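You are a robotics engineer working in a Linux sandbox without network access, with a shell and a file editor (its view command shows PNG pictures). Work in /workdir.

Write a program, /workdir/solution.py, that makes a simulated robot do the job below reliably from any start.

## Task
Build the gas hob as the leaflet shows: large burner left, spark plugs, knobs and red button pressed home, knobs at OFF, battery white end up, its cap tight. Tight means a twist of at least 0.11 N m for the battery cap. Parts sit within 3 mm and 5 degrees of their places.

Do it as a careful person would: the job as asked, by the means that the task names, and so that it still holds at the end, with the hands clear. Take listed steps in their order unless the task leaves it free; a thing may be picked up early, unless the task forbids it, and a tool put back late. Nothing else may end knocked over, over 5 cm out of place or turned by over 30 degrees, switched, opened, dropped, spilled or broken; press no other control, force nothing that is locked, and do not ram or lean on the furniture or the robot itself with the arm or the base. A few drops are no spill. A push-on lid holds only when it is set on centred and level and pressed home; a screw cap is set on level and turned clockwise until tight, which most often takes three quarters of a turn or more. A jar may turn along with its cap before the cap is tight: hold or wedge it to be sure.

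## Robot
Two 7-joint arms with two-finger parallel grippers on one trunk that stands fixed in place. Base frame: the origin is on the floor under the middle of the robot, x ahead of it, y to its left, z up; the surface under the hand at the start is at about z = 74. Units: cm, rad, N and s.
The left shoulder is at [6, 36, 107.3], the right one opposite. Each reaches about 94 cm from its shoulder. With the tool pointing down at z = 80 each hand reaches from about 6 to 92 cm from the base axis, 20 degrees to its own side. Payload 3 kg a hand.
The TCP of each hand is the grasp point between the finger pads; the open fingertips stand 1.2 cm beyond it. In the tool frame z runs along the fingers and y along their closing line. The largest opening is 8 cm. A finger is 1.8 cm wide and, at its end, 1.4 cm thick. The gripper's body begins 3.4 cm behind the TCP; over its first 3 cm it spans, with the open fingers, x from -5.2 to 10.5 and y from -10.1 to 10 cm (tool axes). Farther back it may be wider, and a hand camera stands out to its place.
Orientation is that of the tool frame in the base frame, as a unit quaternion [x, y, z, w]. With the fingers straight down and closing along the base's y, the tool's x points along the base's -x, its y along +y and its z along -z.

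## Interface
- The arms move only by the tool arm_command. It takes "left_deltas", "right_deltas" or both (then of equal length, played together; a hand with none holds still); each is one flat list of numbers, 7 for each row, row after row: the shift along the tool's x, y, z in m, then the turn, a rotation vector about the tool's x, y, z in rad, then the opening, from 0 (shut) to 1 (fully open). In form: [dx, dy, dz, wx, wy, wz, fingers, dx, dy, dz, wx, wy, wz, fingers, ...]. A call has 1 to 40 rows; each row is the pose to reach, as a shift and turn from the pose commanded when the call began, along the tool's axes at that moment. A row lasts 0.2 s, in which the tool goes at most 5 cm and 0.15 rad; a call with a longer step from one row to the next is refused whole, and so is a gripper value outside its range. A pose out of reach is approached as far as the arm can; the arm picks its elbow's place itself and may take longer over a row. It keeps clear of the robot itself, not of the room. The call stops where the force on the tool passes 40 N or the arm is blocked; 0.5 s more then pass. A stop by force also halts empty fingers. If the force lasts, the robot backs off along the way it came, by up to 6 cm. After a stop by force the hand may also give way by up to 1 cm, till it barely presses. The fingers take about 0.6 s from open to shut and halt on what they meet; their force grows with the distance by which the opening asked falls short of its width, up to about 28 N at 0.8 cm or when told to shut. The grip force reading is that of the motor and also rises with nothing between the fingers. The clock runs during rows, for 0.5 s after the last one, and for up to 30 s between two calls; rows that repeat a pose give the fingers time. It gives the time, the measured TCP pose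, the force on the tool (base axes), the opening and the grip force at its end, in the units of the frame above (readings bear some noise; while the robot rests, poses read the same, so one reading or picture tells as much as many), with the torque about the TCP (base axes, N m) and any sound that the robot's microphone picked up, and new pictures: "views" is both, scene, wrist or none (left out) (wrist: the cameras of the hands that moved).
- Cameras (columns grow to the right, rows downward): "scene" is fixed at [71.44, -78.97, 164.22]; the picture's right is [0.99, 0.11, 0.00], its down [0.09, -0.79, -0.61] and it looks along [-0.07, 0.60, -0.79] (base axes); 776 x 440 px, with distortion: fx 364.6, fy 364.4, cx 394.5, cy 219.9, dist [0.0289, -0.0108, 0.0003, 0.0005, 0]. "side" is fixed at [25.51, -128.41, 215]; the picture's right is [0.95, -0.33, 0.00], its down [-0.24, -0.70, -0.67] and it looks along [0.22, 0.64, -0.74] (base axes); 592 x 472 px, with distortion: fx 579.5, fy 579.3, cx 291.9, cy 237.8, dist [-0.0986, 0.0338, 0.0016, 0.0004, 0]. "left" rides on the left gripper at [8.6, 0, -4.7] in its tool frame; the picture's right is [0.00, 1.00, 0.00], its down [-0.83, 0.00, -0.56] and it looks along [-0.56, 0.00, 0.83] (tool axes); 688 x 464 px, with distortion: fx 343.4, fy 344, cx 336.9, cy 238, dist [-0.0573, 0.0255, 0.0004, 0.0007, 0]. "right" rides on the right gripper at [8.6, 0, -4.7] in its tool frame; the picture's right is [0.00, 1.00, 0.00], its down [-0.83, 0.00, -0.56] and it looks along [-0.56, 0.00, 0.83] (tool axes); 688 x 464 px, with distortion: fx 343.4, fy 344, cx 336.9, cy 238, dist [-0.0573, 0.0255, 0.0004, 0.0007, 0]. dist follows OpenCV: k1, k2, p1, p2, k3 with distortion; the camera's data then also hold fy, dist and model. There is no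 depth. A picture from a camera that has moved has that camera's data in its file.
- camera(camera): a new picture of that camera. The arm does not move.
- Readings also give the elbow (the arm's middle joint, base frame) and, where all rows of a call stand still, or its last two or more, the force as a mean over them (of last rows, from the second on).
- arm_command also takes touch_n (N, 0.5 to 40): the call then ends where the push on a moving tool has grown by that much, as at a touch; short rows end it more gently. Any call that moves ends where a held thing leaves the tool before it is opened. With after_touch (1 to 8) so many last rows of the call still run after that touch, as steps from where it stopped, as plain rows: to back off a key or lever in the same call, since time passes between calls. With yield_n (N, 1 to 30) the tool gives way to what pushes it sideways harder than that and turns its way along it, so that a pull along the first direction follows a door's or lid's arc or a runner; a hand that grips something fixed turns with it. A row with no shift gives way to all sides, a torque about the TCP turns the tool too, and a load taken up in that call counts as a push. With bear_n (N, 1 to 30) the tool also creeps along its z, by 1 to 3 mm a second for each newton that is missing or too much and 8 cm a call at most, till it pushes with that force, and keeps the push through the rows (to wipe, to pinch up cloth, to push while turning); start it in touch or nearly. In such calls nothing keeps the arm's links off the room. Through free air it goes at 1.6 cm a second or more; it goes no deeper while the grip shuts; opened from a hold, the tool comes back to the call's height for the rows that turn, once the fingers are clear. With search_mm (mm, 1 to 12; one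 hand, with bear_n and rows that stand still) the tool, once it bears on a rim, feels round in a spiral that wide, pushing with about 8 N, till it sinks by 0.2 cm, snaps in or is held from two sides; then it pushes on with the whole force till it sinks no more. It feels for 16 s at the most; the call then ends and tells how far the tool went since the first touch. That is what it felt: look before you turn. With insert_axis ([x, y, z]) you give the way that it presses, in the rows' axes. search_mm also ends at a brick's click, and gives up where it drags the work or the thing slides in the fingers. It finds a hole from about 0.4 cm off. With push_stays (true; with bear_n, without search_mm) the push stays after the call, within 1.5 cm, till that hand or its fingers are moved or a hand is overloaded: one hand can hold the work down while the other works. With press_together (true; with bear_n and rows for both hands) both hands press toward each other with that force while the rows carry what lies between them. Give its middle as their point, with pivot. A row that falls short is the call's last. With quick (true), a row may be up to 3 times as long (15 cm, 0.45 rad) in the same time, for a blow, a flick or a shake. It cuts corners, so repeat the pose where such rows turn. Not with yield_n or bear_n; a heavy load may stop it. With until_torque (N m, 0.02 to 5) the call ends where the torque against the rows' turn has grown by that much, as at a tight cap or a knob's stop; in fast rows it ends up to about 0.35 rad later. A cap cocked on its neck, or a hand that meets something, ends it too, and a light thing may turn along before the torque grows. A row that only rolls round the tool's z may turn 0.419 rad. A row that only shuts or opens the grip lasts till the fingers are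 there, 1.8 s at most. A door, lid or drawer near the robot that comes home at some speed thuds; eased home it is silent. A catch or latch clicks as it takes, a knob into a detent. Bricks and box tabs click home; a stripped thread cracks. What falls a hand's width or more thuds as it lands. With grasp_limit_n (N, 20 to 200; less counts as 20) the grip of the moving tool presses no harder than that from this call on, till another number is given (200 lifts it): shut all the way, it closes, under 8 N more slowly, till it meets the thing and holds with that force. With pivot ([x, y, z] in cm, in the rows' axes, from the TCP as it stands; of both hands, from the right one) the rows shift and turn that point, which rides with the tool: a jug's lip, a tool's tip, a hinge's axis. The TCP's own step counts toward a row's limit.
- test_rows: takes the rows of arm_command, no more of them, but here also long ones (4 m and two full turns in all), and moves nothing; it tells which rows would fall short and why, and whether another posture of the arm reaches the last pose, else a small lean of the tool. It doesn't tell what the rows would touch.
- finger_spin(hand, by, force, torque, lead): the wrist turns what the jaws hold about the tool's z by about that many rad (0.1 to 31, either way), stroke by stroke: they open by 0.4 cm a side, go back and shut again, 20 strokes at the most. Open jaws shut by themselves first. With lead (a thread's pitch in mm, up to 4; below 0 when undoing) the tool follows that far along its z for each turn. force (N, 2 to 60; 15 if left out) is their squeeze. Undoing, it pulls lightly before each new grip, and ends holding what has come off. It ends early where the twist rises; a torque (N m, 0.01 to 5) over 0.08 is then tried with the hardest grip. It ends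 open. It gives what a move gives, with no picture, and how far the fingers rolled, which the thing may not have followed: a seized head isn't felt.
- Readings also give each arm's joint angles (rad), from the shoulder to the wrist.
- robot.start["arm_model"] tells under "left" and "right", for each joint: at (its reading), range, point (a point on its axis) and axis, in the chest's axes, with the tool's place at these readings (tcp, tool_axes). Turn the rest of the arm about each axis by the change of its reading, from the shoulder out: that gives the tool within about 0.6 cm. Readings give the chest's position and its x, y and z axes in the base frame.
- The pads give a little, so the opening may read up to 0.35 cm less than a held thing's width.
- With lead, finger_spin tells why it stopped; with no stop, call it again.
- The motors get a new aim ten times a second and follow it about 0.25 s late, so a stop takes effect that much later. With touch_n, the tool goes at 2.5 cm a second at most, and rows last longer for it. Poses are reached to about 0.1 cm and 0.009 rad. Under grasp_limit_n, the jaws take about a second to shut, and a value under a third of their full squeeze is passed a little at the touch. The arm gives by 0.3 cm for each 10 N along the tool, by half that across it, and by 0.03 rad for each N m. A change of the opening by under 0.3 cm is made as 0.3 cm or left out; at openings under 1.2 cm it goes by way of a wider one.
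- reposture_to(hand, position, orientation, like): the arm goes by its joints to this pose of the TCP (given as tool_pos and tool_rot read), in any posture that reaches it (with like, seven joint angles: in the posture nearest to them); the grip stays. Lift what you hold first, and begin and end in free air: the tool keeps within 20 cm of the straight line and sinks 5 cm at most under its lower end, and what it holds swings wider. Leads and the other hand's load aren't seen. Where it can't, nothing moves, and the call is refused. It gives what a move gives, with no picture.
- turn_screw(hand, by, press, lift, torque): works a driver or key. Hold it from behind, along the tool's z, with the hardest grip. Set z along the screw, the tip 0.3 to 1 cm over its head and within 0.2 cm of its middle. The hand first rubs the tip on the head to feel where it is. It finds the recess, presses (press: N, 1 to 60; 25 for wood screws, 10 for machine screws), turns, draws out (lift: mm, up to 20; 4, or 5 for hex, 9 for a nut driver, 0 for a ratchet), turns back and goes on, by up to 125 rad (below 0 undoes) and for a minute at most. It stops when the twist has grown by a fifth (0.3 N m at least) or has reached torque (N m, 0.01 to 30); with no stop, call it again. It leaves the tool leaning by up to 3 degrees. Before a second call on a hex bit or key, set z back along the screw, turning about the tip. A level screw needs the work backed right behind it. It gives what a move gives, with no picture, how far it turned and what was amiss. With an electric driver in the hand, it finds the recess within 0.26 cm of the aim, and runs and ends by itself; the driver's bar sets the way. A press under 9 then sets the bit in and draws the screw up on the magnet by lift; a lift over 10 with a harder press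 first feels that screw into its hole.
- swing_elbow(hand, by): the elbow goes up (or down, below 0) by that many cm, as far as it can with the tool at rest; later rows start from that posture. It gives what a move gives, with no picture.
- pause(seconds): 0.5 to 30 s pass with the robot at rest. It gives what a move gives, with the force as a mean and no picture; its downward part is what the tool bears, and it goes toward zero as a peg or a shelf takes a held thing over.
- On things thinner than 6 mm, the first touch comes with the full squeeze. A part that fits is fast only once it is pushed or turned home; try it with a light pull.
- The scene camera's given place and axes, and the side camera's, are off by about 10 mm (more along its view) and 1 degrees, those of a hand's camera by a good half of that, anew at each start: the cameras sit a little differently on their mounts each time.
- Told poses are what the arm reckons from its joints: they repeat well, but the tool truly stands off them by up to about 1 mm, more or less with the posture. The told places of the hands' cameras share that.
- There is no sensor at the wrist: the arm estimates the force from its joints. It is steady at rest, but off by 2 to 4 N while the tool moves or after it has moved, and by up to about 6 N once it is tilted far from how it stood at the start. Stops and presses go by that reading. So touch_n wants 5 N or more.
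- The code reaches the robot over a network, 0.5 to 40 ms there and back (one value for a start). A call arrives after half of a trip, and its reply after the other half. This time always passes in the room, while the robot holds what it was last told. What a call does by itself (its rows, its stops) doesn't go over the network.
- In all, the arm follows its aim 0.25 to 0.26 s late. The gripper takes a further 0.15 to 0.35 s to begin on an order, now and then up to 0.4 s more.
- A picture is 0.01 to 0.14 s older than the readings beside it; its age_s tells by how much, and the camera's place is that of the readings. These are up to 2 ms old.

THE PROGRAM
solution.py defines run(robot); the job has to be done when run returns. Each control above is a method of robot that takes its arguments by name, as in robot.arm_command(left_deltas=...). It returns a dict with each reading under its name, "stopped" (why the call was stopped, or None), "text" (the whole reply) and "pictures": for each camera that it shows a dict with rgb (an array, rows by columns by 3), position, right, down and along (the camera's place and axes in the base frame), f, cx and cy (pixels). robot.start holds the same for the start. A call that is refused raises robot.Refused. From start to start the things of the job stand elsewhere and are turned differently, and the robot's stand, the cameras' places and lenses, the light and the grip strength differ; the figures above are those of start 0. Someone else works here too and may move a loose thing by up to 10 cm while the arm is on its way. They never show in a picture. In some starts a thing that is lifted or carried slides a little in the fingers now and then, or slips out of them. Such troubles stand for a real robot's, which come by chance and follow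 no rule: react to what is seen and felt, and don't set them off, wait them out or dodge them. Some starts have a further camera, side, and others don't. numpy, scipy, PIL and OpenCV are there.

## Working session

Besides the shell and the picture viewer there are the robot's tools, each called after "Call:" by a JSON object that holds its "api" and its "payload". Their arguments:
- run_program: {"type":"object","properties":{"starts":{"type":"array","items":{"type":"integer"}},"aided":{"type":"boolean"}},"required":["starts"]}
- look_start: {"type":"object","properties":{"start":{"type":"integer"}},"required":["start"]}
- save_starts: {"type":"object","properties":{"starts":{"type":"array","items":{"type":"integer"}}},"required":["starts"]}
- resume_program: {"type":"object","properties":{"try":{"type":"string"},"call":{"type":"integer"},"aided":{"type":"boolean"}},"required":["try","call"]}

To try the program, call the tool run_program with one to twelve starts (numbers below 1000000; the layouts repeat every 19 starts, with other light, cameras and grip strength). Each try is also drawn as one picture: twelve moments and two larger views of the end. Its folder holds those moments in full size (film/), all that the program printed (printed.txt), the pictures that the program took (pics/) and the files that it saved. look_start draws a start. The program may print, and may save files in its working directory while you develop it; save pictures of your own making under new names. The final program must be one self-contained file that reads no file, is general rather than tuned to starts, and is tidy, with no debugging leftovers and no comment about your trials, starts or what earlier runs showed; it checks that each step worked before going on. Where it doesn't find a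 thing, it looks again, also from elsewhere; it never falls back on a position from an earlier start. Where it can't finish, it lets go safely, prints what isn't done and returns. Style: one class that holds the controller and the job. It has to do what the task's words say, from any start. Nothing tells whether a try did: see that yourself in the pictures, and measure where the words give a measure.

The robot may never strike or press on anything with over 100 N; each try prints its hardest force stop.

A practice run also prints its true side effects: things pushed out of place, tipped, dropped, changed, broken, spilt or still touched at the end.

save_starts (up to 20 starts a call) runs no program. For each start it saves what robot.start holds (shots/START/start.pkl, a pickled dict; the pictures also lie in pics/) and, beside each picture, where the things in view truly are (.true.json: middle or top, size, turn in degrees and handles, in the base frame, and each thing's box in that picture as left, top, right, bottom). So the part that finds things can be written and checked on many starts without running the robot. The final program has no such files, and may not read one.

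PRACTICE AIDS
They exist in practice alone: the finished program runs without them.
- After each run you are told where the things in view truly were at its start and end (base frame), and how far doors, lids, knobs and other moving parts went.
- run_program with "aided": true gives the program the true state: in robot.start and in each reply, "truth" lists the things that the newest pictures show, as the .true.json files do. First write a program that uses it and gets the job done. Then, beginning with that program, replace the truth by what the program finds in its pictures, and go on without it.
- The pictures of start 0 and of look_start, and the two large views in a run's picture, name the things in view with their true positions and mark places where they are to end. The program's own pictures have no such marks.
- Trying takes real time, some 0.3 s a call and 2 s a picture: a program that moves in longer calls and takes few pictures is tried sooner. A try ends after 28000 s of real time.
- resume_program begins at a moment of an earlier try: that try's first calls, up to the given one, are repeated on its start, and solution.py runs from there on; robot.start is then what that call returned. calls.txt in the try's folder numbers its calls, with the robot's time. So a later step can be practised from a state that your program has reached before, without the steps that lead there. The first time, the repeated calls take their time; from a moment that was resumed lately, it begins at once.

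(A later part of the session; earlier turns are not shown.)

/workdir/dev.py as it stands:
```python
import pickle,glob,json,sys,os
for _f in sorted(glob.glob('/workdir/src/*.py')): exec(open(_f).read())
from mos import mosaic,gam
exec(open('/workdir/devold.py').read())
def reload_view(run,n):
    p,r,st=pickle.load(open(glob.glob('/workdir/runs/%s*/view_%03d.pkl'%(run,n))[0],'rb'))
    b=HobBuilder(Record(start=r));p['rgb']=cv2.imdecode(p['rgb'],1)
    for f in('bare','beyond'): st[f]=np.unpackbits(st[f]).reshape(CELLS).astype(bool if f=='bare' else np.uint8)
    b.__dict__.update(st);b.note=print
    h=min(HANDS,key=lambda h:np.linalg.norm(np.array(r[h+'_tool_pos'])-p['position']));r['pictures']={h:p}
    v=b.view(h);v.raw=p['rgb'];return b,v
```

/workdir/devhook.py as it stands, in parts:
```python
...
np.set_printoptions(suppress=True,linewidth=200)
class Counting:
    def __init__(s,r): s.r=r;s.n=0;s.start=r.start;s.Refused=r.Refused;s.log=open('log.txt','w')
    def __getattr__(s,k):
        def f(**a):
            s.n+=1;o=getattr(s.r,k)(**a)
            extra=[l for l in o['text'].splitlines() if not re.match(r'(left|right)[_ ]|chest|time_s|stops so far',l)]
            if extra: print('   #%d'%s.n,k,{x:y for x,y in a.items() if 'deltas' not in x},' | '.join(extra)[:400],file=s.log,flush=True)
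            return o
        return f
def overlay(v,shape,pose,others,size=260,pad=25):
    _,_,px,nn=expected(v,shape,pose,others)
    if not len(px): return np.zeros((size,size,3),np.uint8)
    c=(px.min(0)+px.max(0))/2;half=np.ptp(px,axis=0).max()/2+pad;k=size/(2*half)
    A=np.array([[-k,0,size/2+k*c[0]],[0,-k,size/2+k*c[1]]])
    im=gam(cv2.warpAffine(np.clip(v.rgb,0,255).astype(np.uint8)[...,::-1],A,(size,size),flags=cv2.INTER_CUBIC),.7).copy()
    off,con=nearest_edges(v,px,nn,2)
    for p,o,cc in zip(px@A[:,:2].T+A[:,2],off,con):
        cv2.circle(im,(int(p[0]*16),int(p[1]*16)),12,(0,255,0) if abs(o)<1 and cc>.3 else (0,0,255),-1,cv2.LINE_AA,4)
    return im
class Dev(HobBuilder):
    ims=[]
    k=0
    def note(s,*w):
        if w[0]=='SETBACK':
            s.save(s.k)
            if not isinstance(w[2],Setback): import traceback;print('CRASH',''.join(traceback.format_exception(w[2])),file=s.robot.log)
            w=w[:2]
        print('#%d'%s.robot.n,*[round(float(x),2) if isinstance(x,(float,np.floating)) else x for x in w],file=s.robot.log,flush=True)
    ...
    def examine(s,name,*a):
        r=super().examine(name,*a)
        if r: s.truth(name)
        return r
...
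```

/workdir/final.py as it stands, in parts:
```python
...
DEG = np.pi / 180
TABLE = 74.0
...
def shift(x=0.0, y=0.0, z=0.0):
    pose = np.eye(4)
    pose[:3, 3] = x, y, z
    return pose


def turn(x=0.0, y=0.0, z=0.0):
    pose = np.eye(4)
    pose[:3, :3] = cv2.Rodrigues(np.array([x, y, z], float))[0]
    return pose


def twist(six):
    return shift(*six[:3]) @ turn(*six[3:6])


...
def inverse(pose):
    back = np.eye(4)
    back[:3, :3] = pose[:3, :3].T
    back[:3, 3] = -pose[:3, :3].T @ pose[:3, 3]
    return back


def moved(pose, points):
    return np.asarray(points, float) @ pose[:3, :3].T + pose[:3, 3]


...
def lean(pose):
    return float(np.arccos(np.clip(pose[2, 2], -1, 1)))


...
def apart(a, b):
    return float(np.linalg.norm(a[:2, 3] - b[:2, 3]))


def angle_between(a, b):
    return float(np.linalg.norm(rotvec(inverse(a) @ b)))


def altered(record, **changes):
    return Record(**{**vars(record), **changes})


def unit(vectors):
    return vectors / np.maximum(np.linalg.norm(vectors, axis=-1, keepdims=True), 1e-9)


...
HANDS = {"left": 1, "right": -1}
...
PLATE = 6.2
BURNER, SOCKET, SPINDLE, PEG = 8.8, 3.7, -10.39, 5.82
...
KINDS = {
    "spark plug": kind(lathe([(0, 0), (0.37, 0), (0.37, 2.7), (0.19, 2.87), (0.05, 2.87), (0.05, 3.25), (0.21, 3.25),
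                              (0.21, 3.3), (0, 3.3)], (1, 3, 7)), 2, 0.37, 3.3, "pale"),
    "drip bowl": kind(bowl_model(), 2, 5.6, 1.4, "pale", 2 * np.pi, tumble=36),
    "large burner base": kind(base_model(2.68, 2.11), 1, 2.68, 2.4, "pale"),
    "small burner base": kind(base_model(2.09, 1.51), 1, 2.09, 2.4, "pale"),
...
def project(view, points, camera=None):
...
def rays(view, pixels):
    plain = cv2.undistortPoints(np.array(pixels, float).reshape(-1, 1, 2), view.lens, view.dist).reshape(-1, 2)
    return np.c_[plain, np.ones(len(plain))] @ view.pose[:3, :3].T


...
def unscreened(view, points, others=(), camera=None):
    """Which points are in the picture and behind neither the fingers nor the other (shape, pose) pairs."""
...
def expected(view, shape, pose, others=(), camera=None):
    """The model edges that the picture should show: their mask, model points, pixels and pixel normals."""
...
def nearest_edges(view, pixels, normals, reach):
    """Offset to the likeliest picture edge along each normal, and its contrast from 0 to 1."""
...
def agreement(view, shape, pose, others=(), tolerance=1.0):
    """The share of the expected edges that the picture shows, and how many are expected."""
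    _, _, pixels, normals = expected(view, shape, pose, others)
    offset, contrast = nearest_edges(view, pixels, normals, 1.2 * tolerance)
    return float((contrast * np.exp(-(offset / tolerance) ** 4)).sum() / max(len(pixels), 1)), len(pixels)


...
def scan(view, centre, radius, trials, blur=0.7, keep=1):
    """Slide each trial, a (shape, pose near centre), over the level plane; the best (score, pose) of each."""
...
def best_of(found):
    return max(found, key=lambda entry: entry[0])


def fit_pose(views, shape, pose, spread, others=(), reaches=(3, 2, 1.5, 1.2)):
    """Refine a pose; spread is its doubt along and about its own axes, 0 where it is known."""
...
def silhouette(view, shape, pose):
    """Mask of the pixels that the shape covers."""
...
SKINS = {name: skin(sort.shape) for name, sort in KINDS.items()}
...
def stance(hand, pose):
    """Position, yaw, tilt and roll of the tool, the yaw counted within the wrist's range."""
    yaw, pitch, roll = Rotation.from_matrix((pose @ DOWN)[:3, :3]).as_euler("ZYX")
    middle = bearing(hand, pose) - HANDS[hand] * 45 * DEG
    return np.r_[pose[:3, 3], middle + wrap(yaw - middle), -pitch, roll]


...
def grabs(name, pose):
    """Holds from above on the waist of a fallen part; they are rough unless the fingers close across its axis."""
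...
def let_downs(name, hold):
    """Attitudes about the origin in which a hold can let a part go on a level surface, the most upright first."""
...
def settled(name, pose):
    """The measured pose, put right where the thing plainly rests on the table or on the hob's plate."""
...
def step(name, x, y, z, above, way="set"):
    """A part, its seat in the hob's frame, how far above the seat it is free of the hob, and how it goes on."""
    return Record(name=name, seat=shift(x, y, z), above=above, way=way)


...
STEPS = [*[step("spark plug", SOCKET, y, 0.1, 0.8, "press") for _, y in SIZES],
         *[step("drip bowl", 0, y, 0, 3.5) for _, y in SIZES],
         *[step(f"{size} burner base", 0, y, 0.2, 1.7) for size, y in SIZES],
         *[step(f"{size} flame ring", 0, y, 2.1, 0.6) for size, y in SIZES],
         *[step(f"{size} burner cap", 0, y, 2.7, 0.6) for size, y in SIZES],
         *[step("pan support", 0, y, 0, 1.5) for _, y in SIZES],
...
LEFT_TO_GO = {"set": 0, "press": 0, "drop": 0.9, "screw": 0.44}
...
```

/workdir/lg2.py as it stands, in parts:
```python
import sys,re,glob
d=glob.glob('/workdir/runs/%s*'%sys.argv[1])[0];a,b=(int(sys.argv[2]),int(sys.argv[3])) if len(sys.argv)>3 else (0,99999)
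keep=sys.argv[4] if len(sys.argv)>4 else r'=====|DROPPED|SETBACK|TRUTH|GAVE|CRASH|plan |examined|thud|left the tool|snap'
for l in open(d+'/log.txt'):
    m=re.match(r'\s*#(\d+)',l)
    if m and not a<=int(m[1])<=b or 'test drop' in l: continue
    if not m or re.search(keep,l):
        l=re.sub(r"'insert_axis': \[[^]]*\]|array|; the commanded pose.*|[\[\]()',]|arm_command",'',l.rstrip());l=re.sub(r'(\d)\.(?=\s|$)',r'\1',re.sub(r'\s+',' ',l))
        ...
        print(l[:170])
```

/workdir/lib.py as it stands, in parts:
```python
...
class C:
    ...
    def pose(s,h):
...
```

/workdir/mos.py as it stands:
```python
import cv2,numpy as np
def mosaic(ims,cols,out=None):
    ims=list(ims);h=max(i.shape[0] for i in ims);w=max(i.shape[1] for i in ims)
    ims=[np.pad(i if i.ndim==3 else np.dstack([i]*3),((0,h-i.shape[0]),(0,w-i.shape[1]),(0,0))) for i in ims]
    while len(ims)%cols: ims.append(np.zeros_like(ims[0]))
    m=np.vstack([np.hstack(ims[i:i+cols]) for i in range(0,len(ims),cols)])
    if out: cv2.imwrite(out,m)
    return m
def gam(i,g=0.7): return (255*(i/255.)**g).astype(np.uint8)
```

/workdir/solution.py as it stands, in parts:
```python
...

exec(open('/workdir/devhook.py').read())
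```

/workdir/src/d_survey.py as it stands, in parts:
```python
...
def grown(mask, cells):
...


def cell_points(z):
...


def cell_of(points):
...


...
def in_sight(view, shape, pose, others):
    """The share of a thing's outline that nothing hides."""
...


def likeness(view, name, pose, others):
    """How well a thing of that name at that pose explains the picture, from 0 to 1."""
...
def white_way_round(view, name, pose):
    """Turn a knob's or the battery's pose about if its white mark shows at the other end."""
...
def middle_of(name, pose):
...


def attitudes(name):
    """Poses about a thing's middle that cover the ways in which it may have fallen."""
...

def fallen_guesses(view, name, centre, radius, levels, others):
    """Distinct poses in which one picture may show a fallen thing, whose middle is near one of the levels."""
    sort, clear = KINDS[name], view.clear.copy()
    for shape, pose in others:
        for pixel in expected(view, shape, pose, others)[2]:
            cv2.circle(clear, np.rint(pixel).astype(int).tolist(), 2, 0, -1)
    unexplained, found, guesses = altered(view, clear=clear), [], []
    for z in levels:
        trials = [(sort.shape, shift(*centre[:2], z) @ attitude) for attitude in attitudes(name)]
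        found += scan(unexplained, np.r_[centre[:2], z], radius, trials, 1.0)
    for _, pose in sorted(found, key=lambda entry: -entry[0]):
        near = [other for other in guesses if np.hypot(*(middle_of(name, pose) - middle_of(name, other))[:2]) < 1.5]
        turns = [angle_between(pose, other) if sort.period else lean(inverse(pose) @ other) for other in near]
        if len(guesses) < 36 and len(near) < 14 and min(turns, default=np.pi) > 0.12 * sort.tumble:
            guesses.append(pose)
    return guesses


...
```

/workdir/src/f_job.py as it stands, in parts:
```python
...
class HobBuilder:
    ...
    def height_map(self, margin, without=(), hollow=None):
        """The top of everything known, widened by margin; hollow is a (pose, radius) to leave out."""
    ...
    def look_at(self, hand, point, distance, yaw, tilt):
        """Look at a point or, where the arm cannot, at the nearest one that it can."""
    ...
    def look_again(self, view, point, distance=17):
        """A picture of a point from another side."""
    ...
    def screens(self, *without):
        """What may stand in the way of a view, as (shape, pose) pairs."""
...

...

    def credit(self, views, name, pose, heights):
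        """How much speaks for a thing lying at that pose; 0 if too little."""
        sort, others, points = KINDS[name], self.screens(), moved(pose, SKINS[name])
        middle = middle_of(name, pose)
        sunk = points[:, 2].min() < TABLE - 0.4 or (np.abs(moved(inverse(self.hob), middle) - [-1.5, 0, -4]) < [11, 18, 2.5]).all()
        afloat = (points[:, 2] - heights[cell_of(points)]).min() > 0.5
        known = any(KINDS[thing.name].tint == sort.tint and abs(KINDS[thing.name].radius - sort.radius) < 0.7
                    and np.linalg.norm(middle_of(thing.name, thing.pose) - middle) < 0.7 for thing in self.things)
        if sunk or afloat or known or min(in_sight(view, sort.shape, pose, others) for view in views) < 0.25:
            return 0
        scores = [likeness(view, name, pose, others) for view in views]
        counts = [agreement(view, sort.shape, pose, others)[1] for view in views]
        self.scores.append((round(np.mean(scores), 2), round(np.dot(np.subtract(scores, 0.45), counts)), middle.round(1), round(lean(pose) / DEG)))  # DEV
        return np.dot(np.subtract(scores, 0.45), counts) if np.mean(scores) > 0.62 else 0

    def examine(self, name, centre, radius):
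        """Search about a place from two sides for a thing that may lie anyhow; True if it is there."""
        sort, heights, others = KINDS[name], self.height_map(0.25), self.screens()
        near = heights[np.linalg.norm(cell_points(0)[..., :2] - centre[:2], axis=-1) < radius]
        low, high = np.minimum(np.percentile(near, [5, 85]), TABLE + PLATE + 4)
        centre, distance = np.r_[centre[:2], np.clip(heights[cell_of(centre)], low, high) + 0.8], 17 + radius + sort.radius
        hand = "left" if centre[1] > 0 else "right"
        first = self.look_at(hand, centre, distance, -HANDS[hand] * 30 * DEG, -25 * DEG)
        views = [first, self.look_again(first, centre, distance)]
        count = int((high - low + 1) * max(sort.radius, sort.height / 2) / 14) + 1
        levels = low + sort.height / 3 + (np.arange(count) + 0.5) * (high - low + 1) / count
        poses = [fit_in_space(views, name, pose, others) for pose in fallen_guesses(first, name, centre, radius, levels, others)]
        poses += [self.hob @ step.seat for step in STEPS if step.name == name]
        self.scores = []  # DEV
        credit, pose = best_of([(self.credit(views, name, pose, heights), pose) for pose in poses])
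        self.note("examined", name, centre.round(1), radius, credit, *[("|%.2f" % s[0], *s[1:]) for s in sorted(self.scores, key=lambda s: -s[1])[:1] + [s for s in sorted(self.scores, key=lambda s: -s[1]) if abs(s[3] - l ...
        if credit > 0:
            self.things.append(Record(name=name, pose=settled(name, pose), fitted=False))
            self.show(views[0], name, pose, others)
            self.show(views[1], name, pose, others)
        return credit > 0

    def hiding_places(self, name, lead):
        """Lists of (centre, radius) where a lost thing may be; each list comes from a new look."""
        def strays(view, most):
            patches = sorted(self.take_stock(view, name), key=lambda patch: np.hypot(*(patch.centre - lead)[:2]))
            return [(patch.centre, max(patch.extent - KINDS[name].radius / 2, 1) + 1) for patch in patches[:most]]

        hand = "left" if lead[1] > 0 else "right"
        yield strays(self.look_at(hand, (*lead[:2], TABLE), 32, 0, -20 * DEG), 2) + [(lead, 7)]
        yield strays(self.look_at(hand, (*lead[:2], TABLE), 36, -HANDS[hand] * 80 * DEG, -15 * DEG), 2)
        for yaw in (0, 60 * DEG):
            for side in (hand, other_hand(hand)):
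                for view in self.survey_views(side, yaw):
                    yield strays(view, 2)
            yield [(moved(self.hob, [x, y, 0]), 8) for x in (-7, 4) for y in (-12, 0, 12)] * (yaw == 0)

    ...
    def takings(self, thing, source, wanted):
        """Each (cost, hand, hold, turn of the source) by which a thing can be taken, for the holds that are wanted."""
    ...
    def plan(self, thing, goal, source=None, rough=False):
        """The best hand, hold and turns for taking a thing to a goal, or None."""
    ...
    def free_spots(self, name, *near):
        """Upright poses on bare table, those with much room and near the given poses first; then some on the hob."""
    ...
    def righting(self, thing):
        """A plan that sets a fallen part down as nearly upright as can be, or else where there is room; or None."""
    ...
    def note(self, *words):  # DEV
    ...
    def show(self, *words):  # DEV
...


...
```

```bash
cd /workdir && python3 lg2.py 028_start30 0 2000 '=====|DROPPED|SETBACK|TRUTH|GAVE|CRASH|left the tool|40 N|force on the tool passed' | head -120
```

```text
#21 ===== 0 spark plug wall 98
#28 DROPPED spark plug 70 7.4 85.5
#32 TRUTH 63.4 6.6 81.9 -84.0 0
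#50 ===== 1 spark plug wall 183
#72 SETBACK the spark plug cannot be reached
#77 TRUTH 63.4 6.6 81.9 -84.0 0
#78 SETBACK the spark plug is not where it was
#86 TRUTH 63.4 6.6 81.9 -84.0 0
#86 SETBACK the spark plug cannot be reached
#90 TRUTH 63.4 6.6 81.9 -84.0 0
#95 SETBACK the spark plug was missed
#104 TRUTH 63.4 6.6 81.9 -84.0 0
#113 SETBACK the spark plug cannot be reached
#113 GAVE UP 1
#113 ===== 2 drip bowl wall 486
#116 TRUTH 63.4 6.6 81.9 -84.0 0
#123 DROPPED drip bowl 71.9 9.8 85.8
#129 TRUTH 70.4 13.0 81.9 -70.0 13 62.5 -29.0 74.7 35.0 0
#142 ===== 3 drip bowl wall 708
#148 SETBACK the drip bowl was missed
#151 TRUTH 72.7 8.2 80.9 -90.0 0 67.1 -31.4 74.7 35.0 0
#162 ===== 4 large burner base wall 801
#170 DROPPED large burner base 82 -46.8 85.7
#173 TRUTH 78.4 -49.0 75.2 73.0 0
#187 ===== 5 small burner base wall 873
#200 ===== 6 large flame ring wall 907
#208 DROPPED large flame ring 67.2 32.3 85.6
#211 TRUTH 69.8 38.5 74.5 -93.0 0
#223 ===== 7 small flame ring wall 974
#234 ===== 8 large burner cap wall 1002
#240 DROPPED large burner cap 72.5 -11.6 85.4
#243 TRUTH 72.6 -21.9 74.6 58.0 0
#256 ===== 9 small burner cap wall 1068
#271 ===== 10 pan support wall 1097
#278 DROPPED pan support 77 24.7 88.3
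#281 TRUTH 77.5 27.6 76.7 -76.0 0 84.1 -32.9 76.7 -32.0 0
#291 ===== 11 pan support wall 1184
#302 ===== 12 bezel wall 1209
#310 DROPPED bezel 61 10.2 87.4
#313 TRUTH 54.0 14.2 74.4 -116.0 180 54.0 -17.2 74.4 -89.0 0
#327 SETBACK the bezel has slid too far in the fingers
#358 SETBACK the bezel does not go onto its seat
#380 SETBACK the bezel does not sit right
#384 TRUTH 61.9 8.0 81.0 -157.0 168 54.3 12.1 74.4 -103.0 0
#408 SETBACK the bezel does not go onto its seat
#408 GAVE UP 12
#408 ===== 13 bezel wall 1763
#428 ===== 14 knob wall 1817
#435 DROPPED knob 54.1 -17.6 85.1
#438 TRUTH 62.2 8.1 80.6 -158.0 180 62.4 -9.5 80.6 -119.0 0 46.5 9.8 75.2 175.0 0
#453 ===== 15 knob wall 1920
#469 ===== 16 battery wall 1976
#479 DROPPED battery 62.7 -0.7 84.8
#486 TRUTH 57.3 -1.7 76.5 -50.0 0
#498 ===== 17 battery cap wall 2065
#504 DROPPED battery cap 48.9 -33.6 84.1
#507 TRUTH 
#575 ===== 18 red button wall 2355
#582 DROPPED red button 56.6 17 84.7
#585 TRUTH 
#621 SETBACK the red button does not sit right
#630 TRUTH 
 #661 {bear_n: 30 } stopped in row 5 left hand: the force on the tool passed its limit at 40 N the readings are from after the stop
#664 SETBACK the red button does not lie in the fingers as it should
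#674 TRUTH 
```

```bash
cd /workdir
cat > pv.py <<'E'
# pv.py RUN n:x,y,z[:half] ... crops of saved views about a point
from dev import *
I=[]
for a in sys.argv[2:]:
    p=a.split(':');b,v=reload_view(sys.argv[1],int(p[0]));im=v.raw[...,::-1]
    if len(p)>1:
        P=np.array(eval(p[1]),float);c=project(v,P[None])[0];h=int(float(p[2] if len(p)>2 else 5)*v.lens[0,0]/np.linalg.norm(P-v.pose[:3,3]))
        im=cv2.getRectSubPix(np.ascontiguousarray(im),(2*h,2*h),tuple(map(float,c)))
    im=gam(cv2.resize(im,(330,330) if len(p)>1 else (490,330),interpolation=cv2.INTER_CUBIC),.75).copy()[::-1,::-1].copy();cv2.putText(im,p[0],(2,14),0,.5,(255,255,0));I.append(im)
mosaic(I,min(4,len(I)),'v/a.png')
E
python3 lg2.py 028_start29 518 546 examined; ls runs/028_start29/view_5[1-4]* | tr '\n' ' '; python3 lg2.py 028_start30 575 690 '.' | grep -v -E "stock|bear |changed by" | cut -c1-150 | head -50
```

```text
#521 examined knob 56.8 -15.4 74.8 2.72 0 |0.45 -3 56.2 -15 75.7 157
#523 examined knob 58.3 -7.7 74.8 7 0 |0.43 -9 56.8 -14.9 75.4 1
#526 examined knob 58.6 -13.8 74.8 14.55 0 |0.42 -11 56.6 -15 76 140 
#535 examined knob 65.9 37.1 74.8 3.22 0 |0.43 -6 65.2 36 75.3 177 
#537 examined knob 86.8 10.3 74.8 2 0
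#540 examined knob 65.4 -22.2 81.8 8 0 |0.33 -22 67.7 -23.3 80.1 
#543 examined knob 64.1 1.7 81.8 8 0 |0.40 -16 67.1 -4.8 81.2 8
#546 examined knob 76.4 -21.6 82.4 8 35.46 |0.63 35 77.5 -23 81.8 114 |0.43 -6 75.8 -22 83.3 85
runs/028_start29/view_511.pkl runs/028_start29/view_512.pkl runs/028_start29/view_519.pkl runs/028_start29/view_520.pkl runs/028_start29/view_521.pkl runs/028_start29/view_522.pkl runs/028_start29/view_523.pkl runs/028_start29/view_524.pkl runs/028_start29/view_525.pkl runs/028_start29/view_526.pkl runs/028_start29/view_527.pkl runs/028_start29/view_528.pkl runs/028_start29/view_529.pkl runs/028_start29/view_531.pkl runs/028_start29/view_532.pkl runs/028_start29/view_533.pkl runs/028_start29/view_534.pkl runs/028_start29/view_535.pkl runs/028_start29/view_536.pkl runs/028_start29/view_537.pkl runs/028_start29/view_539.pkl runs/028_start29/view_540.pkl runs/028_start29/view_542.pkl runs/028_start29/view_543.pkl runs/028_start29/view_545.pkl runs/028_start29/view_546.pkl runs/028_start29/view_547.pkl #575 hob 0.78 160 -0.04 0.07 -0 -0.03
#575 check 0.95 -0.04 -0.03 0.01 -0.2 -0 -0 
#575 ===== 18 red button wall 2355
#575 plan red button left 0.31 57 44 75 15 -0 0 62 -1 83 -29 -0 0
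#577 close look 0.99 -0.02 0.08 0 0.0
#580 gripped 1.98 0.02 -0.01 -0.05 2.5 0.3 -0.9
 #582 {quick: True} heard: thud
#582 DROPPED red button 56.6 17 84.7
#583 sighted red button 1.04 47.4 20 74 
#585 examined red button 47.4 20 74.8 2 64.69 |0.96 65 47.4 20 74.9 2 |0.81 61 47.5 20 74.6 179
#585 TRUTH 
#585 plan red button left 0.29 47 20 76 -23 2 0 62 -1 83 -29 -0 0
#586 close look 0.95 0.02 0.03 0 0.0
#589 gripped 2.0 0.01 0 0.03 1.7 -1.9 -1.1
#591 held 0.0 0.99 0.11 -0.01 0.01 0.1 0.6 -0 
#591 hob 0.79 103 0.07 0.04 0 -0.06
#595 lowered 0.05 0.04 0.81 1.8 0.3 0.0
#596 borne 0.04 0.03 0.81 1.3 2.7 7.0
#600 pressed 0.07 0.01 0.37 -0.3 4.9 29.4
 #601 {bear_n: 28 search_mm: 3} the left tool went since the first touch: -0.25 0.11 0.01
#601 searched -0.2 0.13 0.38 1.6 -3.3 10.4
#603 held 0.0 0.56 0.28 -0 -0.12 0.1 24.4 -0.3
#603 hob 0.74 94 0.08 0.05 -0 0.01
#604 held 0.0 0.93 -0.97 0.02 0.47 -0.1 -15.7 -1 
#604 hob 0.71 114 0.13 0.07 0 -0.01
#605 held 0.0 0.87 0 -0.01 -0 -0 -0.2 0.3
#605 hob 0.69 118 0.1 0.03 0 -0.05
#609 lowered -0.01 -0.02 0.12 1.2 2.4 5.2
#610 borne -0.01 -0.03 0.13 0.8 2.7 7.2
#614 pressed 0 -0.03 0.11 -1.3 5.3 31.0
#616 pulled 7.1 0.0
#619 opened 0.05 0.05 0.11 3.9 0.3 -0.7
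#620 hob 0.75 236 0.04 0.02 -0 -0.05
#620 check 0.18 0.03 -0.01 0.03 0 0.2 -0 
#621 hob 0.75 236 0.04 0.02 -0 -0.05
#621 check 0.22 0.02 -0.06 0.04 0.3 0.2 -0 
#621 SETBACK the red button does not sit right
#626 examined red button 57.1 0.7 74.8 2.15 0 |0.50 6 56.9 0.9 74.9 44 |
#628 elbow left -13.17 -10.89 27.0 133.81
#630 examined red button 62.3 -0.7 81.8 7 30.22 |0.68 30 56.7 0.7 74.9 49 |0.57 13 56.8 0.7 74.9 9
#630 TRUTH 
#630 plan red button left 3.44 56 1 76 -168 -28 0 62 -1 84 -29 20 0
#632 close look 0.66 0.08 -0.07 0 4.24
#636 gripped 2.0 0.02 0.02 -0.02 3.1 0.2 0.9
#638 held 0.0 0.63 -0.25 0.01 0.74 -0.2 22.1 0.5
#638 hob 0.69 130 0.1 0.03 0 0.02
#639 held 0.0 0.7 0.84 -0.01 0.89 0.1 6.6 -0.6
#639 hob 0.74 99 0.15 0.04 0.01 -0.06
#640 held 0.0 0.59 0.13 0.01 0.15 -0 0.6 0.7
#640 hob 0.7 101 0.17 0.06 0.01 -0.06
```

```bash
cd /workdir && python3 pv.py 028_start30 584:47.4,20,74.6:2.5 585:47.4,20,74.6:2.5 586:47.4,20,74.6:2.5 591:62.3,-.7,83:3 && cp v/a.png v/b.png && python3 pv.py 028_start29 181:64.4,35.5,75.7:4 182:64.4,35.5,75.7:4 520:56.5,-15,75:7 521:56.5,-15,75:7 && python3 -c "
import cv2,numpy as np
cv2.imwrite('v/a.png',np.vstack([cv2.imread('v/b.png'),cv2.imread('v/a.png')]))"
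```

```text
(no output)
```

View /workdir/v/a.png

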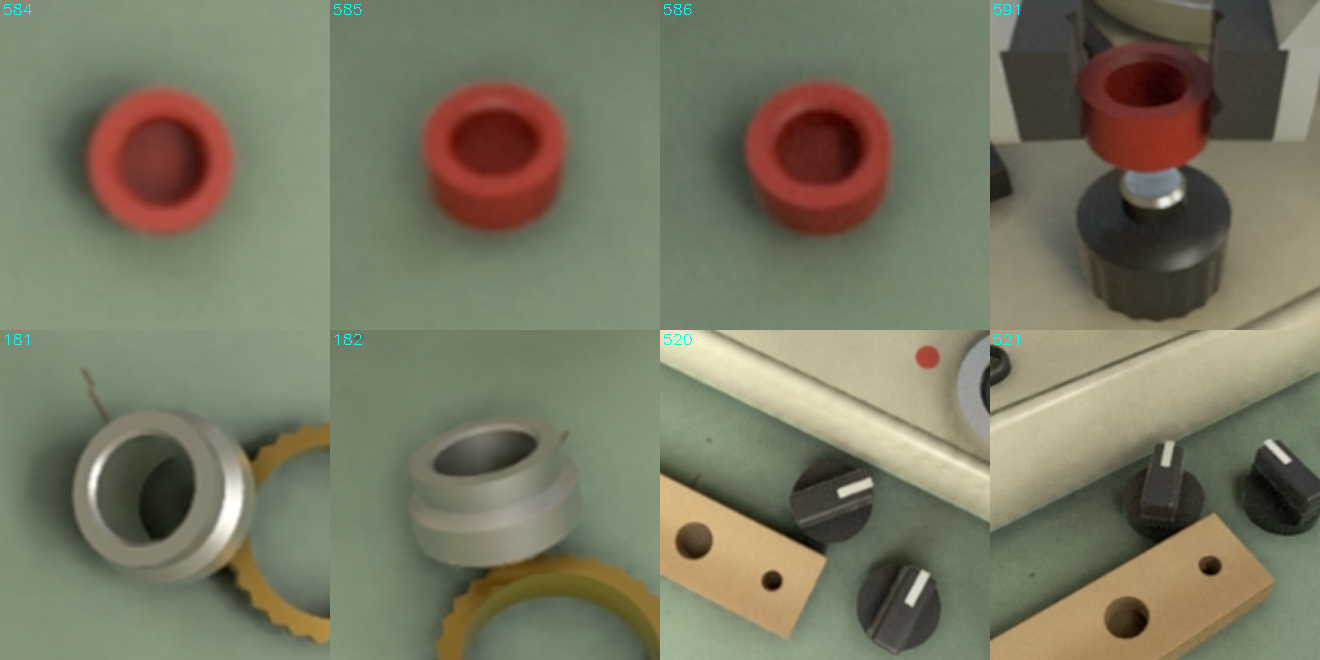

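```bash
cd /workdir && cat > t_lie.py <<'E'
from dev import *
import time
def lying(name,c,yaw): return shift(*c)@turn(z=yaw*DEG)@turn(y=np.pi/2)@shift(z=-KINDS[name].height/2)
for n,name,c,k in((99,'spark plug',(50.5,-3.7,74.37),1),(694,'battery',(53.2,-18.8,74.72),16)):
    b,v=reload_view('028_start29',n)
    for yaw in(-53,37,127,217):
        th=Record(name=name,pose=settled(name,lying(name,c,yaw)),fitted=False);b.things.append(th)
        t=time.time();G=grabs(name,th.pose);T=list(b.takings(th,th.pose,lambda h:True))
        goal=shift(z=LEFT_TO_GO[STEPS[k].way])@b.hob@STEPS[k].seat
        p=b.plan(th,goal);r=b.righting(th)
        print(name,yaw,len(G),len(T),sorted({round(stance(h,s@o.pose)[4]/DEG) for _,h,o,s in T}),p and round(p.cost,1),r and (round(r.cost,1),r.goal[:3,3].round(1),round(lean(r.goal)/DEG)),round(time.time()-t,1))
        if T: print('   letdowns',[[round(lean(a)/DEG) for a in let_downs(name,o)] for _,h,o,s in T[:3]],len(b.free_spots(name,th.pose)))
        b.things.pop()
E
python3 t_lie.py
```

```text
spark plug -53 192 0 [] None None 1.4
spark plug 37 192 0 [] None None 1.3
spark plug 127 192 13 [-45, -38, -28, -15, 10, 20] None (np.float64(4.7), array([59.9,  4. , 80.2]), 0) 1.6
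   letdowns [[31, 39, 47, 55, 64, 73, 81], [31, 39, 47, 55, 64, 73, 81], [31, 39, 47, 55, 64, 73, 81]] 12
spark plug 217 192 12 [-45, -38, -15, 10, 20] None (np.float64(19.1), array([53.3,  5.3, 74.4]), 88) 1.5
   letdowns [[77, 78, 79, 81, 83, 85, 88], [77, 78, 79, 81, 83, 85, 88], [77, 78, 79, 81, 83, 85, 88]] 12
battery -53 112 2 [-28] None (np.float64(19.4), array([ 50.3, -15.1,  74.7]), 90) 1.2
   letdowns [[74, 82, 90, 98, 106, 113, 121], [74, 82, 90, 98, 106, 113, 121]] 12
battery 37 112 0 [] None None 1.2
battery 127 112 0 [] None None 1.5
battery 217 112 0 [] None None 1.3<string>:449: UserWarning: Gimbal lock detected. Setting third angle to zero since it is not possible to uniquely determine all angles.
<string>:453: UserWarning: Gimbal lock detected. Setting third angle to zero since it is not possible to uniquely determine all angles.
```

```bash
cd /workdir && cat > t_ex.py <<'E'
from dev import *
import time
exec(open('devhook.py').read().split('class Dev')[0].split('class Counting')[0]);exec('def overlay'+open('devhook.py').read().split('class Dev')[0].split('def overlay')[1])
CASES={'knob':('028_start29',520,521,'knob',(56.8,-15.4),2.72),'base':('028_start29',181,182,'small burner base',(64.4,35.7),2.31),
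 'button':('028_start30',584,585,'red button',(47.4,20),2),'fbase':('028_start29',205,206,'small burner base',(76.4,-21.6),8),
 'fknob':('028_start29',545,546,'knob',(76.4,-21.6),8),'knob7':('028_start29',522,523,'knob',(58.3,-7.7),7),
 'plug':('028_start29',33,34,'spark plug',(50.3,-3.8),2.45),'plug2':('028_start30',31,32,'spark plug',(70,7.4),7),
 'bat':('028_start29',690,691,'battery',(53.2,-18.8),3),'bat2':('027_start28',274,275,'battery',(43.6,6.4),2.9),'bat3':('027_start28',279,280,'battery',(45.7,6.5),2.1),
 'bowl':('028_start29',117,118,'drip bowl',(58.5,-10.5),12),'bezel':('028_start29',479,480,'bezel',(55.5,-12.4),3),
 'bcap':('028_start29',786,787,'battery cap',(54,-41),2.5),'bcap2':('028_start29',900,901,'battery cap',(71,-40),2.5),'button2':('028_start30',629,630,'red button',(62.3,-.7),7),
 'sup':('027_start28',188,189,'pan support',(68.1,-28.7),5.8)}
I=[]
for k in sys.argv[1:] or CASES:
    run,n1,n2,name,c,r=CASES[k];b,v2=reload_view(run,n2);v1=reload_view(run,n1)[1]
    b.look_at=lambda *a,**k:v1;b.look_again=lambda *a,**k:v2;got=[]
    cr=b.credit
    def credit(views,name,pose,*a):
        n=len(b.scores);x=cr(views,name,pose,*a)
        if len(b.scores)>n: got.append((b.scores[-1][1],pose))
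        return x
    b.credit=credit;b.note=lambda *w:print(k,re.sub(r"array|[\[\]()',]|np.float64","",' '.join(map(str,w[4:]))),end=' ');t=time.time()
    ok=b.examine(name,np.r_[c,TABLE+.7],r);print(ok,'%.0fs'%(time.time()-t))
    if got:
        pose=b.things[-1].pose if ok else best_of(got)[1];oth=b.screens(b.things[-1]) if ok else b.screens()
        if len(sys.argv)>1 and len(sys.argv)<6: print('   agree',[np.round(agreement(v,KINDS[name].shape,pose,oth),2) for v in(v1,v2)],'like',[round(likeness(v,name,pose,oth),2) for v in(v1,v2)],[np.bincount(v.tints[silhouette(v,KINDS[name].shape,pose)>0],minlength=6) for v in(v1,v2)])
        for v in(v1,v2):
            im=overlay(v,KINDS[name].shape,pose,oth,200,14);cv2.putText(im,k,(2,14),0,.5,(255,255,0));I.append(im)
if I: mosaic(I,min(6,len(I)),'v/a.png')
E
python3 t_ex.py knob base button bat2 2>&1 | tail -12
```

```text
knob 114.9925830659485 |0.79 115  56.4 -15.4  75.2 1 |0.37 -19  56.5 -15.3  75.2 169 True 14s
   agree [array([  0.83, 151.  ]), array([  0.73, 192.  ])] like [np.float64(0.83), np.float64(0.73)] [array([  18,  173, 2407,    0,    0,    0]), array([  41,  171, 2548,   61,    0,    0])]
base 0 |0.57 49 64.6 35.6 75.4 168 |0.50 19 64.5 35.9 75.  178 False 8s
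   agree [array([  0.68, 203.  ]), array([  0.46, 195.  ])] like [np.float64(0.68), np.float64(0.46)] [array([ 259, 2468,  296,    0,    0,    0]), array([ 468, 2908,  534,  147,    0,    0])]
button 65.16037115237799 |0.96 65 47.4 20.  74.9 1 |0.81 61 47.5 20.  74.6 179 True 3s
   agree [array([ 0.93, 54.  ]), array([ 0.99, 73.  ])] like [np.float64(0.93), np.float64(0.99)] [array([   0,    8,    0,    0, 1026,    0]), array([   0,   23,   33,    0, 1071,    0])]
bat2 0 |0.43 -6 45.5  7.1 76.5 10 |0.29 -47 45.3  7.9 76.3 162 False 7s
   agree [array([  0.53, 164.  ]), array([  0.41, 164.  ])] like [np.float64(0.45), np.float64(0.41)] [array([213, 225, 619, 135,   0, 294]), array([440, 446, 355,   0,   0, 812])]
```

View /workdir/v/a.png

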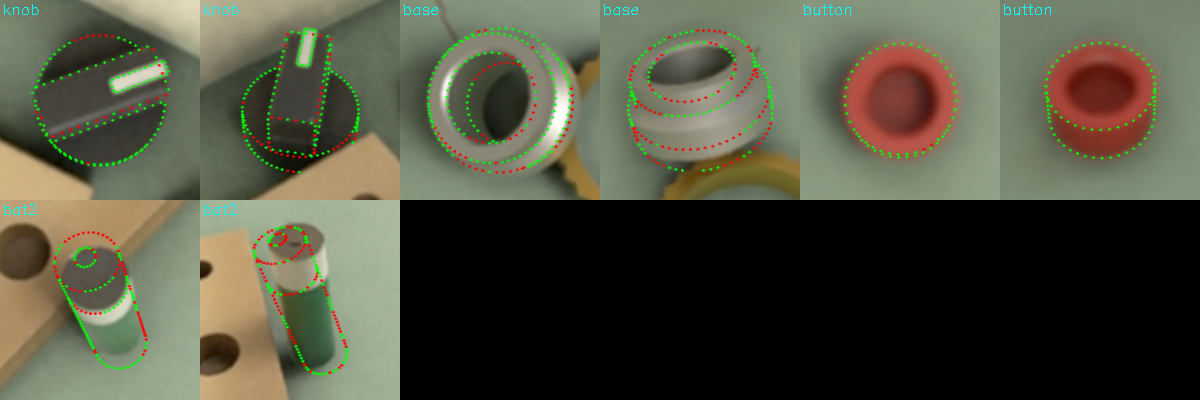

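```bash
cd /workdir && cat > ed.py <<'E'
def sub(f,a,b,n=1):
    p='/workdir/src/'+f;s=open(p).read();assert s.count(a)>=1,(f,a);assert n!=1 or s.count(a)==1,('many',f,a);open(p,'w').write(s.replace(a,b))
def between(f,a,b,new):
    p='/workdir/src/'+f;s=open(p).read();i=s.index(a);j=s.index(b,i) if b else len(s);open(p,'w').write(s[:i]+new+s[j:])
E
cat > /tmp/e1.py <<'E'
import sys;sys.path.insert(0,'/workdir')
from ed import *
between('d_survey.py','def fallen_guesses',None,'''def traced(view, things, width):
    """Mask of the pixels near the expected edges of the things, which are (shape, pose) pairs."""
    mask = np.zeros(view.clear.shape, np.uint8)
    for shape, pose in things:
        _, _, pixels, normals = expected(view, shape, pose, [thing for thing in things if thing[1] is not pose])
        along = 4 * normals[:, ::-1] * [1, -1]
        cv2.polylines(mask, list(np.rint(np.stack([pixels - along, pixels + along], axis=1)).astype(np.int32)), False, 1)
    return grown(mask, width)


def prepare(view, others):
    """Note the picture's strong edges and those that the known things account for."""
    light = np.log(view.rgb + 50) * 3000
    slopes = (cv2.Sobel(light, cv2.CV_32F, a, b, scale=1 / 8).astype(np.int16) for a, b in ((1, 0), (0, 1)))
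    view.edges = cv2.Canny(*slopes, 90, 150, L2gradient=True) > 0
    view.known = traced(view, others, 1) > 0
    view.nearest = [(silhouette(view, shape, pose) > 0, shape, pose) for shape, pose in others]


def support_of(view, name, pose, others):
    """The picture's evidence for a thing: its edges that show, less those that lack and those that cross it."""
    shape = KINDS[name].shape
    _, _, pixels, normals = expected(view, shape, pose, others)
    offset, contrast = nearest_edges(view, pixels, normals, 1.2)
    shown = contrast * np.exp(-offset ** 4) - 0.4
    shown[view.known[tuple(np.rint(pixels[:, ::-1]).astype(int).T)] & (shown > 0)] = 0
    inner = cv2.erode(silhouette(view, shape, pose), np.ones((5, 5))) * view.clear > 0
    stray = np.argwhere(inner & view.edges & (traced(view, [(shape, pose)], 2) == 0))[:, ::-1]
    if len(stray):
        depth = moved(inverse(view.pose), middle_of(name, pose))[2]
        stray = stray[unscreened(view, view.pose[:3, 3] + depth * rays(view, stray), others)]
    return shown.sum(), len(stray), len(pixels)


def fallen_guesses(view, name, centre, radius, levels):
    """Distinct poses in which one picture may show a fallen thing, whose middle is near one of the levels."""
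    sort, found, guesses = KINDS[name], [], []
    unexplained = altered(view, clear=view.clear * ~view.known)
    for z in levels:
        trials = [(sort.shape, shift(*centre[:2], z) @ attitude) for attitude in attitudes(name)]
        found += scan(unexplained, np.r_[centre[:2], z], radius, trials, 1.0, keep=1 + (radius > 4))
    for _, pose in sorted(found, key=lambda entry: -entry[0]):
        near = [other for other in guesses if np.hypot(*(middle_of(name, pose) - middle_of(name, other))[:2]) < 1.5]
        if len(guesses) < 48 and len(near) < 16 and not any(alike(name, pose, other, 0.12 * sort.tumble) for other in near):
            guesses.append(pose)
    return guesses


def alike(name, pose, other, angle):
    return (angle_between(pose, other) if KINDS[name].period else lean(inverse(pose) @ other)) < angle


def fit_in_space(views, name, pose, others):
    """Refine a pose that the first picture suggests with the help of the second one."""
    sort = KINDS[name]
    spread = np.array([0.5, 0.5, 0.5, 0.3, 0.3, 0.3 * bool(sort.period)])
    pose = fit_pose(views[:1], sort.shape, pose, spread / 10, (), (4, 2.5))
    way = unit(middle_of(name, pose) - views[0].pose[:3, 3])
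    pose = max((shift(*depth * way) @ pose for depth in np.arange(-5, 5.1, 0.25)),
               key=lambda pose: agreement(views[1], sort.shape, pose, (), 2)[0])
    pose = fit_pose(views, sort.shape, pose, spread, others, (5, 3, 2))
    if name == "drip bowl":
        pose = max((pose @ turn(z=yaw) for yaw in np.arange(0, 360, 4) * DEG),
                   key=lambda pose: sum(agreement(view, sort.shape, pose, others, 2)[0] for view in views))
    return fit_pose(views, sort.shape, pose, spread, others, (2, 1.5, 1.2))


def shaken(views, name, pose, others):
    """The best of a fitted pose and of fits that start from places around it."""
    sort, random = KINDS[name], np.random.default_rng(0)
    spread = np.array([0.5, 0.5, 0.5, 0.3, 0.3, 0.3 * bool(sort.period)])

    def rated(pose):
        fits = [agreement(view, sort.shape, pose, others) for view in views]
        return sum((score - 0.4) * count for score, count in fits), pose

    best = rated(pose)
    for _ in range(24):
        start = best[1] @ shift(z=sort.height / 2) @ twist(random.normal(0, spread / 2)) @ shift(z=-sort.height / 2)
        best = best_of([best, rated(fit_pose(views, sort.shape, start, spread, others, (5, 3, 2, 1.2)))])
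    pose = best[1] if sort.period else best[1] @ turn(z=np.arctan2(best[1][2, 1], best[1][2, 0]))
    return white_way_round(views[0], name, pose)
''')
sub('d_survey.py','''    view.nearest = [(silhouette(view, shape, pose) > 0, shape, pose) for shape, pose in others]
''','')
between('f_job.py','    def credit(','    def hiding_places','''    def credit(self, views, name, pose, heights):
        """How much speaks for a thing lying at that pose; it is there if this is over 0."""
        sort, others, points = KINDS[name], self.screens(), moved(pose, SKINS[name])
        middle, on_hob = middle_of(name, pose), moved(inverse(self.hob), points)
        in_hob = (np.abs(on_hob - [-1.55, 0, -4]) < [10.4, 17.4, 3.6]).all(axis=1)
        sunk = points[:, 2].min() < TABLE - 0.4 or (in_hob & (np.hypot(on_hob[:, 0] - SPINDLE, on_hob[:, 1]) > 1)).any()
        gap = (points[:, 2] - heights[cell_of(points)]).min()
        if sunk or gap > 0.5 or min(in_sight(view, sort.shape, pose, others) for view in views) < 0.25:
            return -np.inf
        shown, stray, count = np.sum([support_of(view, name, pose, others) for view in views], axis=0)
        score = np.mean([likeness(view, name, pose, others) for view in views])
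        value = min(shown - 0.15 * stray - 60 * max(gap - 0.1, 0) - 0.08 * count - 8, 2000 * (score - 0.58))
        self.scores.append((round(score, 2), round(value), middle.round(1), round(lean(pose) / DEG), round(shown), round(stray), round(count)))  # DEV
        return value

    def examine(self, name, centre, radius):
        """Search about a place from two sides for a thing that may lie anyhow; True if it is there."""
        sort, heights, others = KINDS[name], self.height_map(0.25), self.screens()
        near = heights[np.linalg.norm(cell_points(0)[..., :2] - centre[:2], axis=-1) < radius]
        low, high = np.minimum(np.percentile(near, [5, 85]), TABLE + PLATE + 4)
        centre, distance = np.r_[centre[:2], np.clip(heights[cell_of(centre)], low, high) + 0.8], 17 + radius + sort.radius
        hand = "left" if centre[1] > 0 else "right"
        first = self.look_at(hand, centre, distance, -HANDS[hand] * 30 * DEG, -25 * DEG)
        views = [first, self.look_again(first, centre, distance)]
        count = int((high - low + 1) * max(sort.radius, sort.height / 2) / 14) + 1
        levels = low + sort.height / 3 + (np.arange(count) + 0.5) * (high - low + 1) / count
        for view in views:
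            prepare(view, others)
        self.scores = []  # DEV
        fits, finalists = [], [self.hob @ step.seat for step in STEPS if step.name == name]
        for pair in (views, views[::-1]):
            for guess in fallen_guesses(pair[0], name, centre, radius, levels):
                pose = fit_in_space(pair, name, guess, others)
                fits.append((self.credit(views, name, pose, heights + 0.4), pose))
        for _, pose in sorted(fits, key=lambda entry: -entry[0]):
            if len(finalists) < 6 and not any(apart(pose, other) < 1 and alike(name, pose, other, 0.5) for other in finalists):
                finalists.append(shaken(views, name, pose, others))
        self.scores = []  # DEV
        credit, pose = best_of([(self.credit(views, name, pose, heights), pose) for pose in finalists])
        self.note("examined", name, centre.round(1), radius, credit, *[("|%.2f" % s[0], *s[1:]) for s in sorted(self.scores, key=lambda s: -s[1])[:1] + [s for s in sorted(self.scores, key=lambda s: -s[1]) if abs(s[3] - lean(pose) / DEG) > 15 or np.linalg.norm(s[2] - middle_of(name, pose)) > 0.5][:1]])
        if credit > 0:
            self.things.append(Record(name=name, pose=settled(name, pose), fitted=False))
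            self.show(views[0], name, pose, others)
            self.show(views[1], name, pose, others)
        return credit > 0

''')
sub('f_job.py','value = min(shown - 0.15 * stray - 60 * max(gap - 0.1, 0) - 0.08 * count - 8, 2000 * (score - 0.58))','value = shown - 0.15 * stray - 60 * max(gap - 0.1, 0) - 0.08 * count - 8 - 2 * count * max(0.65 - score, 0)')
E
python3 /tmp/e1.py && sed -i 's/        n=len(b.scores);x=cr(views,name,pose,\*a)/        n=len(b.scores);x=cr(views,name,pose,*a)\n        if n==0: got.clear()/' t_ex.py && (python3 t_ex.py knob base button fbase fknob knob7 plug plug2 > /tmp/o1 2>&1; cp v/a.png v/b.png) & cd /workdir; sleep 3; sed 's#v/a.png#v/c.png#' t_ex.py > /tmp/t_ex2.py; PYTHONPATH=/workdir python3 /tmp/t_ex2.py bat bat2 bat3 bowl bezel bcap bcap2 button2 sup > /tmp/o2 2>&1; wait; cat /tmp/o1 /tmp/o2
```

```text
knob 79.20336788230314 |0.79 79  56.4 -15.4  75.2 1 130 103 341 |0.47 -135  56.1 -15.3  75.6 80 24 172 290 True 31s
base 98.11485289229861 |0.82 98 64.4 35.5 75.7 155 164 162 416 |0.48 -248 64.2 35.6 76.3 24 27 351 468 True 26s
button 45.47510739197904 |0.81 45 47.5 20.  74.6 179 69 17 167 |0.96 19 47.4 20.  74.9 1 73 184 128 True 21s
fbase 15.006263769447791 |0.66 15  77.1 -19.   82.8 115 74 157 346 |0.43 -148  77.3 -22.2  82.6 66 4 72 256 True 40s
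fknob -2.6774391859164695 |0.70 -3  77.2 -22.2  82.5 115 41 119 222 |0.64 -8  77.  -22.1  83.  115 41 118 249 False 57s
knob7 -212.858194762535 |0.42 -213  56.9 -14.8  75.5 164 5 427 273 |0.18 -537  61.8 -19.2  82.3 0 -93 356 374 False 52s
plug 34.005034018520774 |0.79 34 50.4 -3.8 74.4 93 54 0 154 |0.56 -31 50.1 -4.  74.8 100 21 46 147 True 27s
plug2 22.376900398118963 |0.77 22 63.4  6.6 81.7 175 40 0 120 |0.64 7 64.5  8.3 80.9 65 28 9 123 True 30s
Traceback (most recent call last):
  File "/tmp/t_ex2.py", line 1, in <module>
    from dev import *
  File "/workdir/dev.py", line 2, in <module>
    for _f in sorted(glob.glob('/workdir/src/*.py')): exec(open(_f).read())
                                                      ~~~~^^^^^^^^^^^^^^^^^
  File "<string>", line 5, in <module>
ModuleNotFoundError: No module named 'cv2'
```

```bash
cd /workdir && sed 's#v/a.png#v/c.png#' t_ex.py > t_ex2.py; python3 t_ex2.py bat bat2 bat3 bowl bezel bcap bcap2 button2 sup 2>&1; python3 -c "
import cv2,numpy as np
cv2.imwrite('v/a.png',np.vstack([cv2.imread('v/b.png'),cv2.imread('v/c.png')]))"
```

```text
bat 59.23855874225251 |0.85 59  53.1 -18.8  74.6 88 127 247 284 |0.46 -151  53.1 -18.8  76.  123 19 249 264 True 36s
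bat2 79.64625559523252 |0.81 80 45.5  7.1 76.6 1 114 34 260 True 39s
bat3 71.81898801496705 |0.69 72 45.5  7.  76.6 1 107 44 258 True 44s
bowl 192.65397322440123 |0.81 193  65.5 -16.8  82.  13 264 6 776 |0.33 -565  63.3 -17.4  84.1 39 -70 315 612 True 211s
bezel 120.07194976543678 |0.90 120  55.4 -12.4  75.3 26 156 14 322 |0.37 -143  53.1 -12.4  76.2 91 -13 136 159 True 35s
bcap 33.32460776385773 |0.78 33  54.  -41.6  75.1 176 82 156 210 |0.52 -106  54.  -41.2  75.2 146 30 307 244 True 19s
bcap2 15.182922420314526 |0.86 15  70.7 -39.6  75.4 90 98 384 216 |0.61 -46  70.7 -40.4  75.4 91 46 362 193 True 15s
button2 18.332519205083923 |0.70 18 56.6  0.7 75.  97 38 12 127 |0.66 12 56.7  0.7 74.8 48 35 26 131 True 23s
sup 332.65272582619224 |0.82 333  68.1 -28.6  76.7 0 423 10 1013 |0.11 -615 69.4 -4.  82.9 0 -93 221 416 True 66s
```

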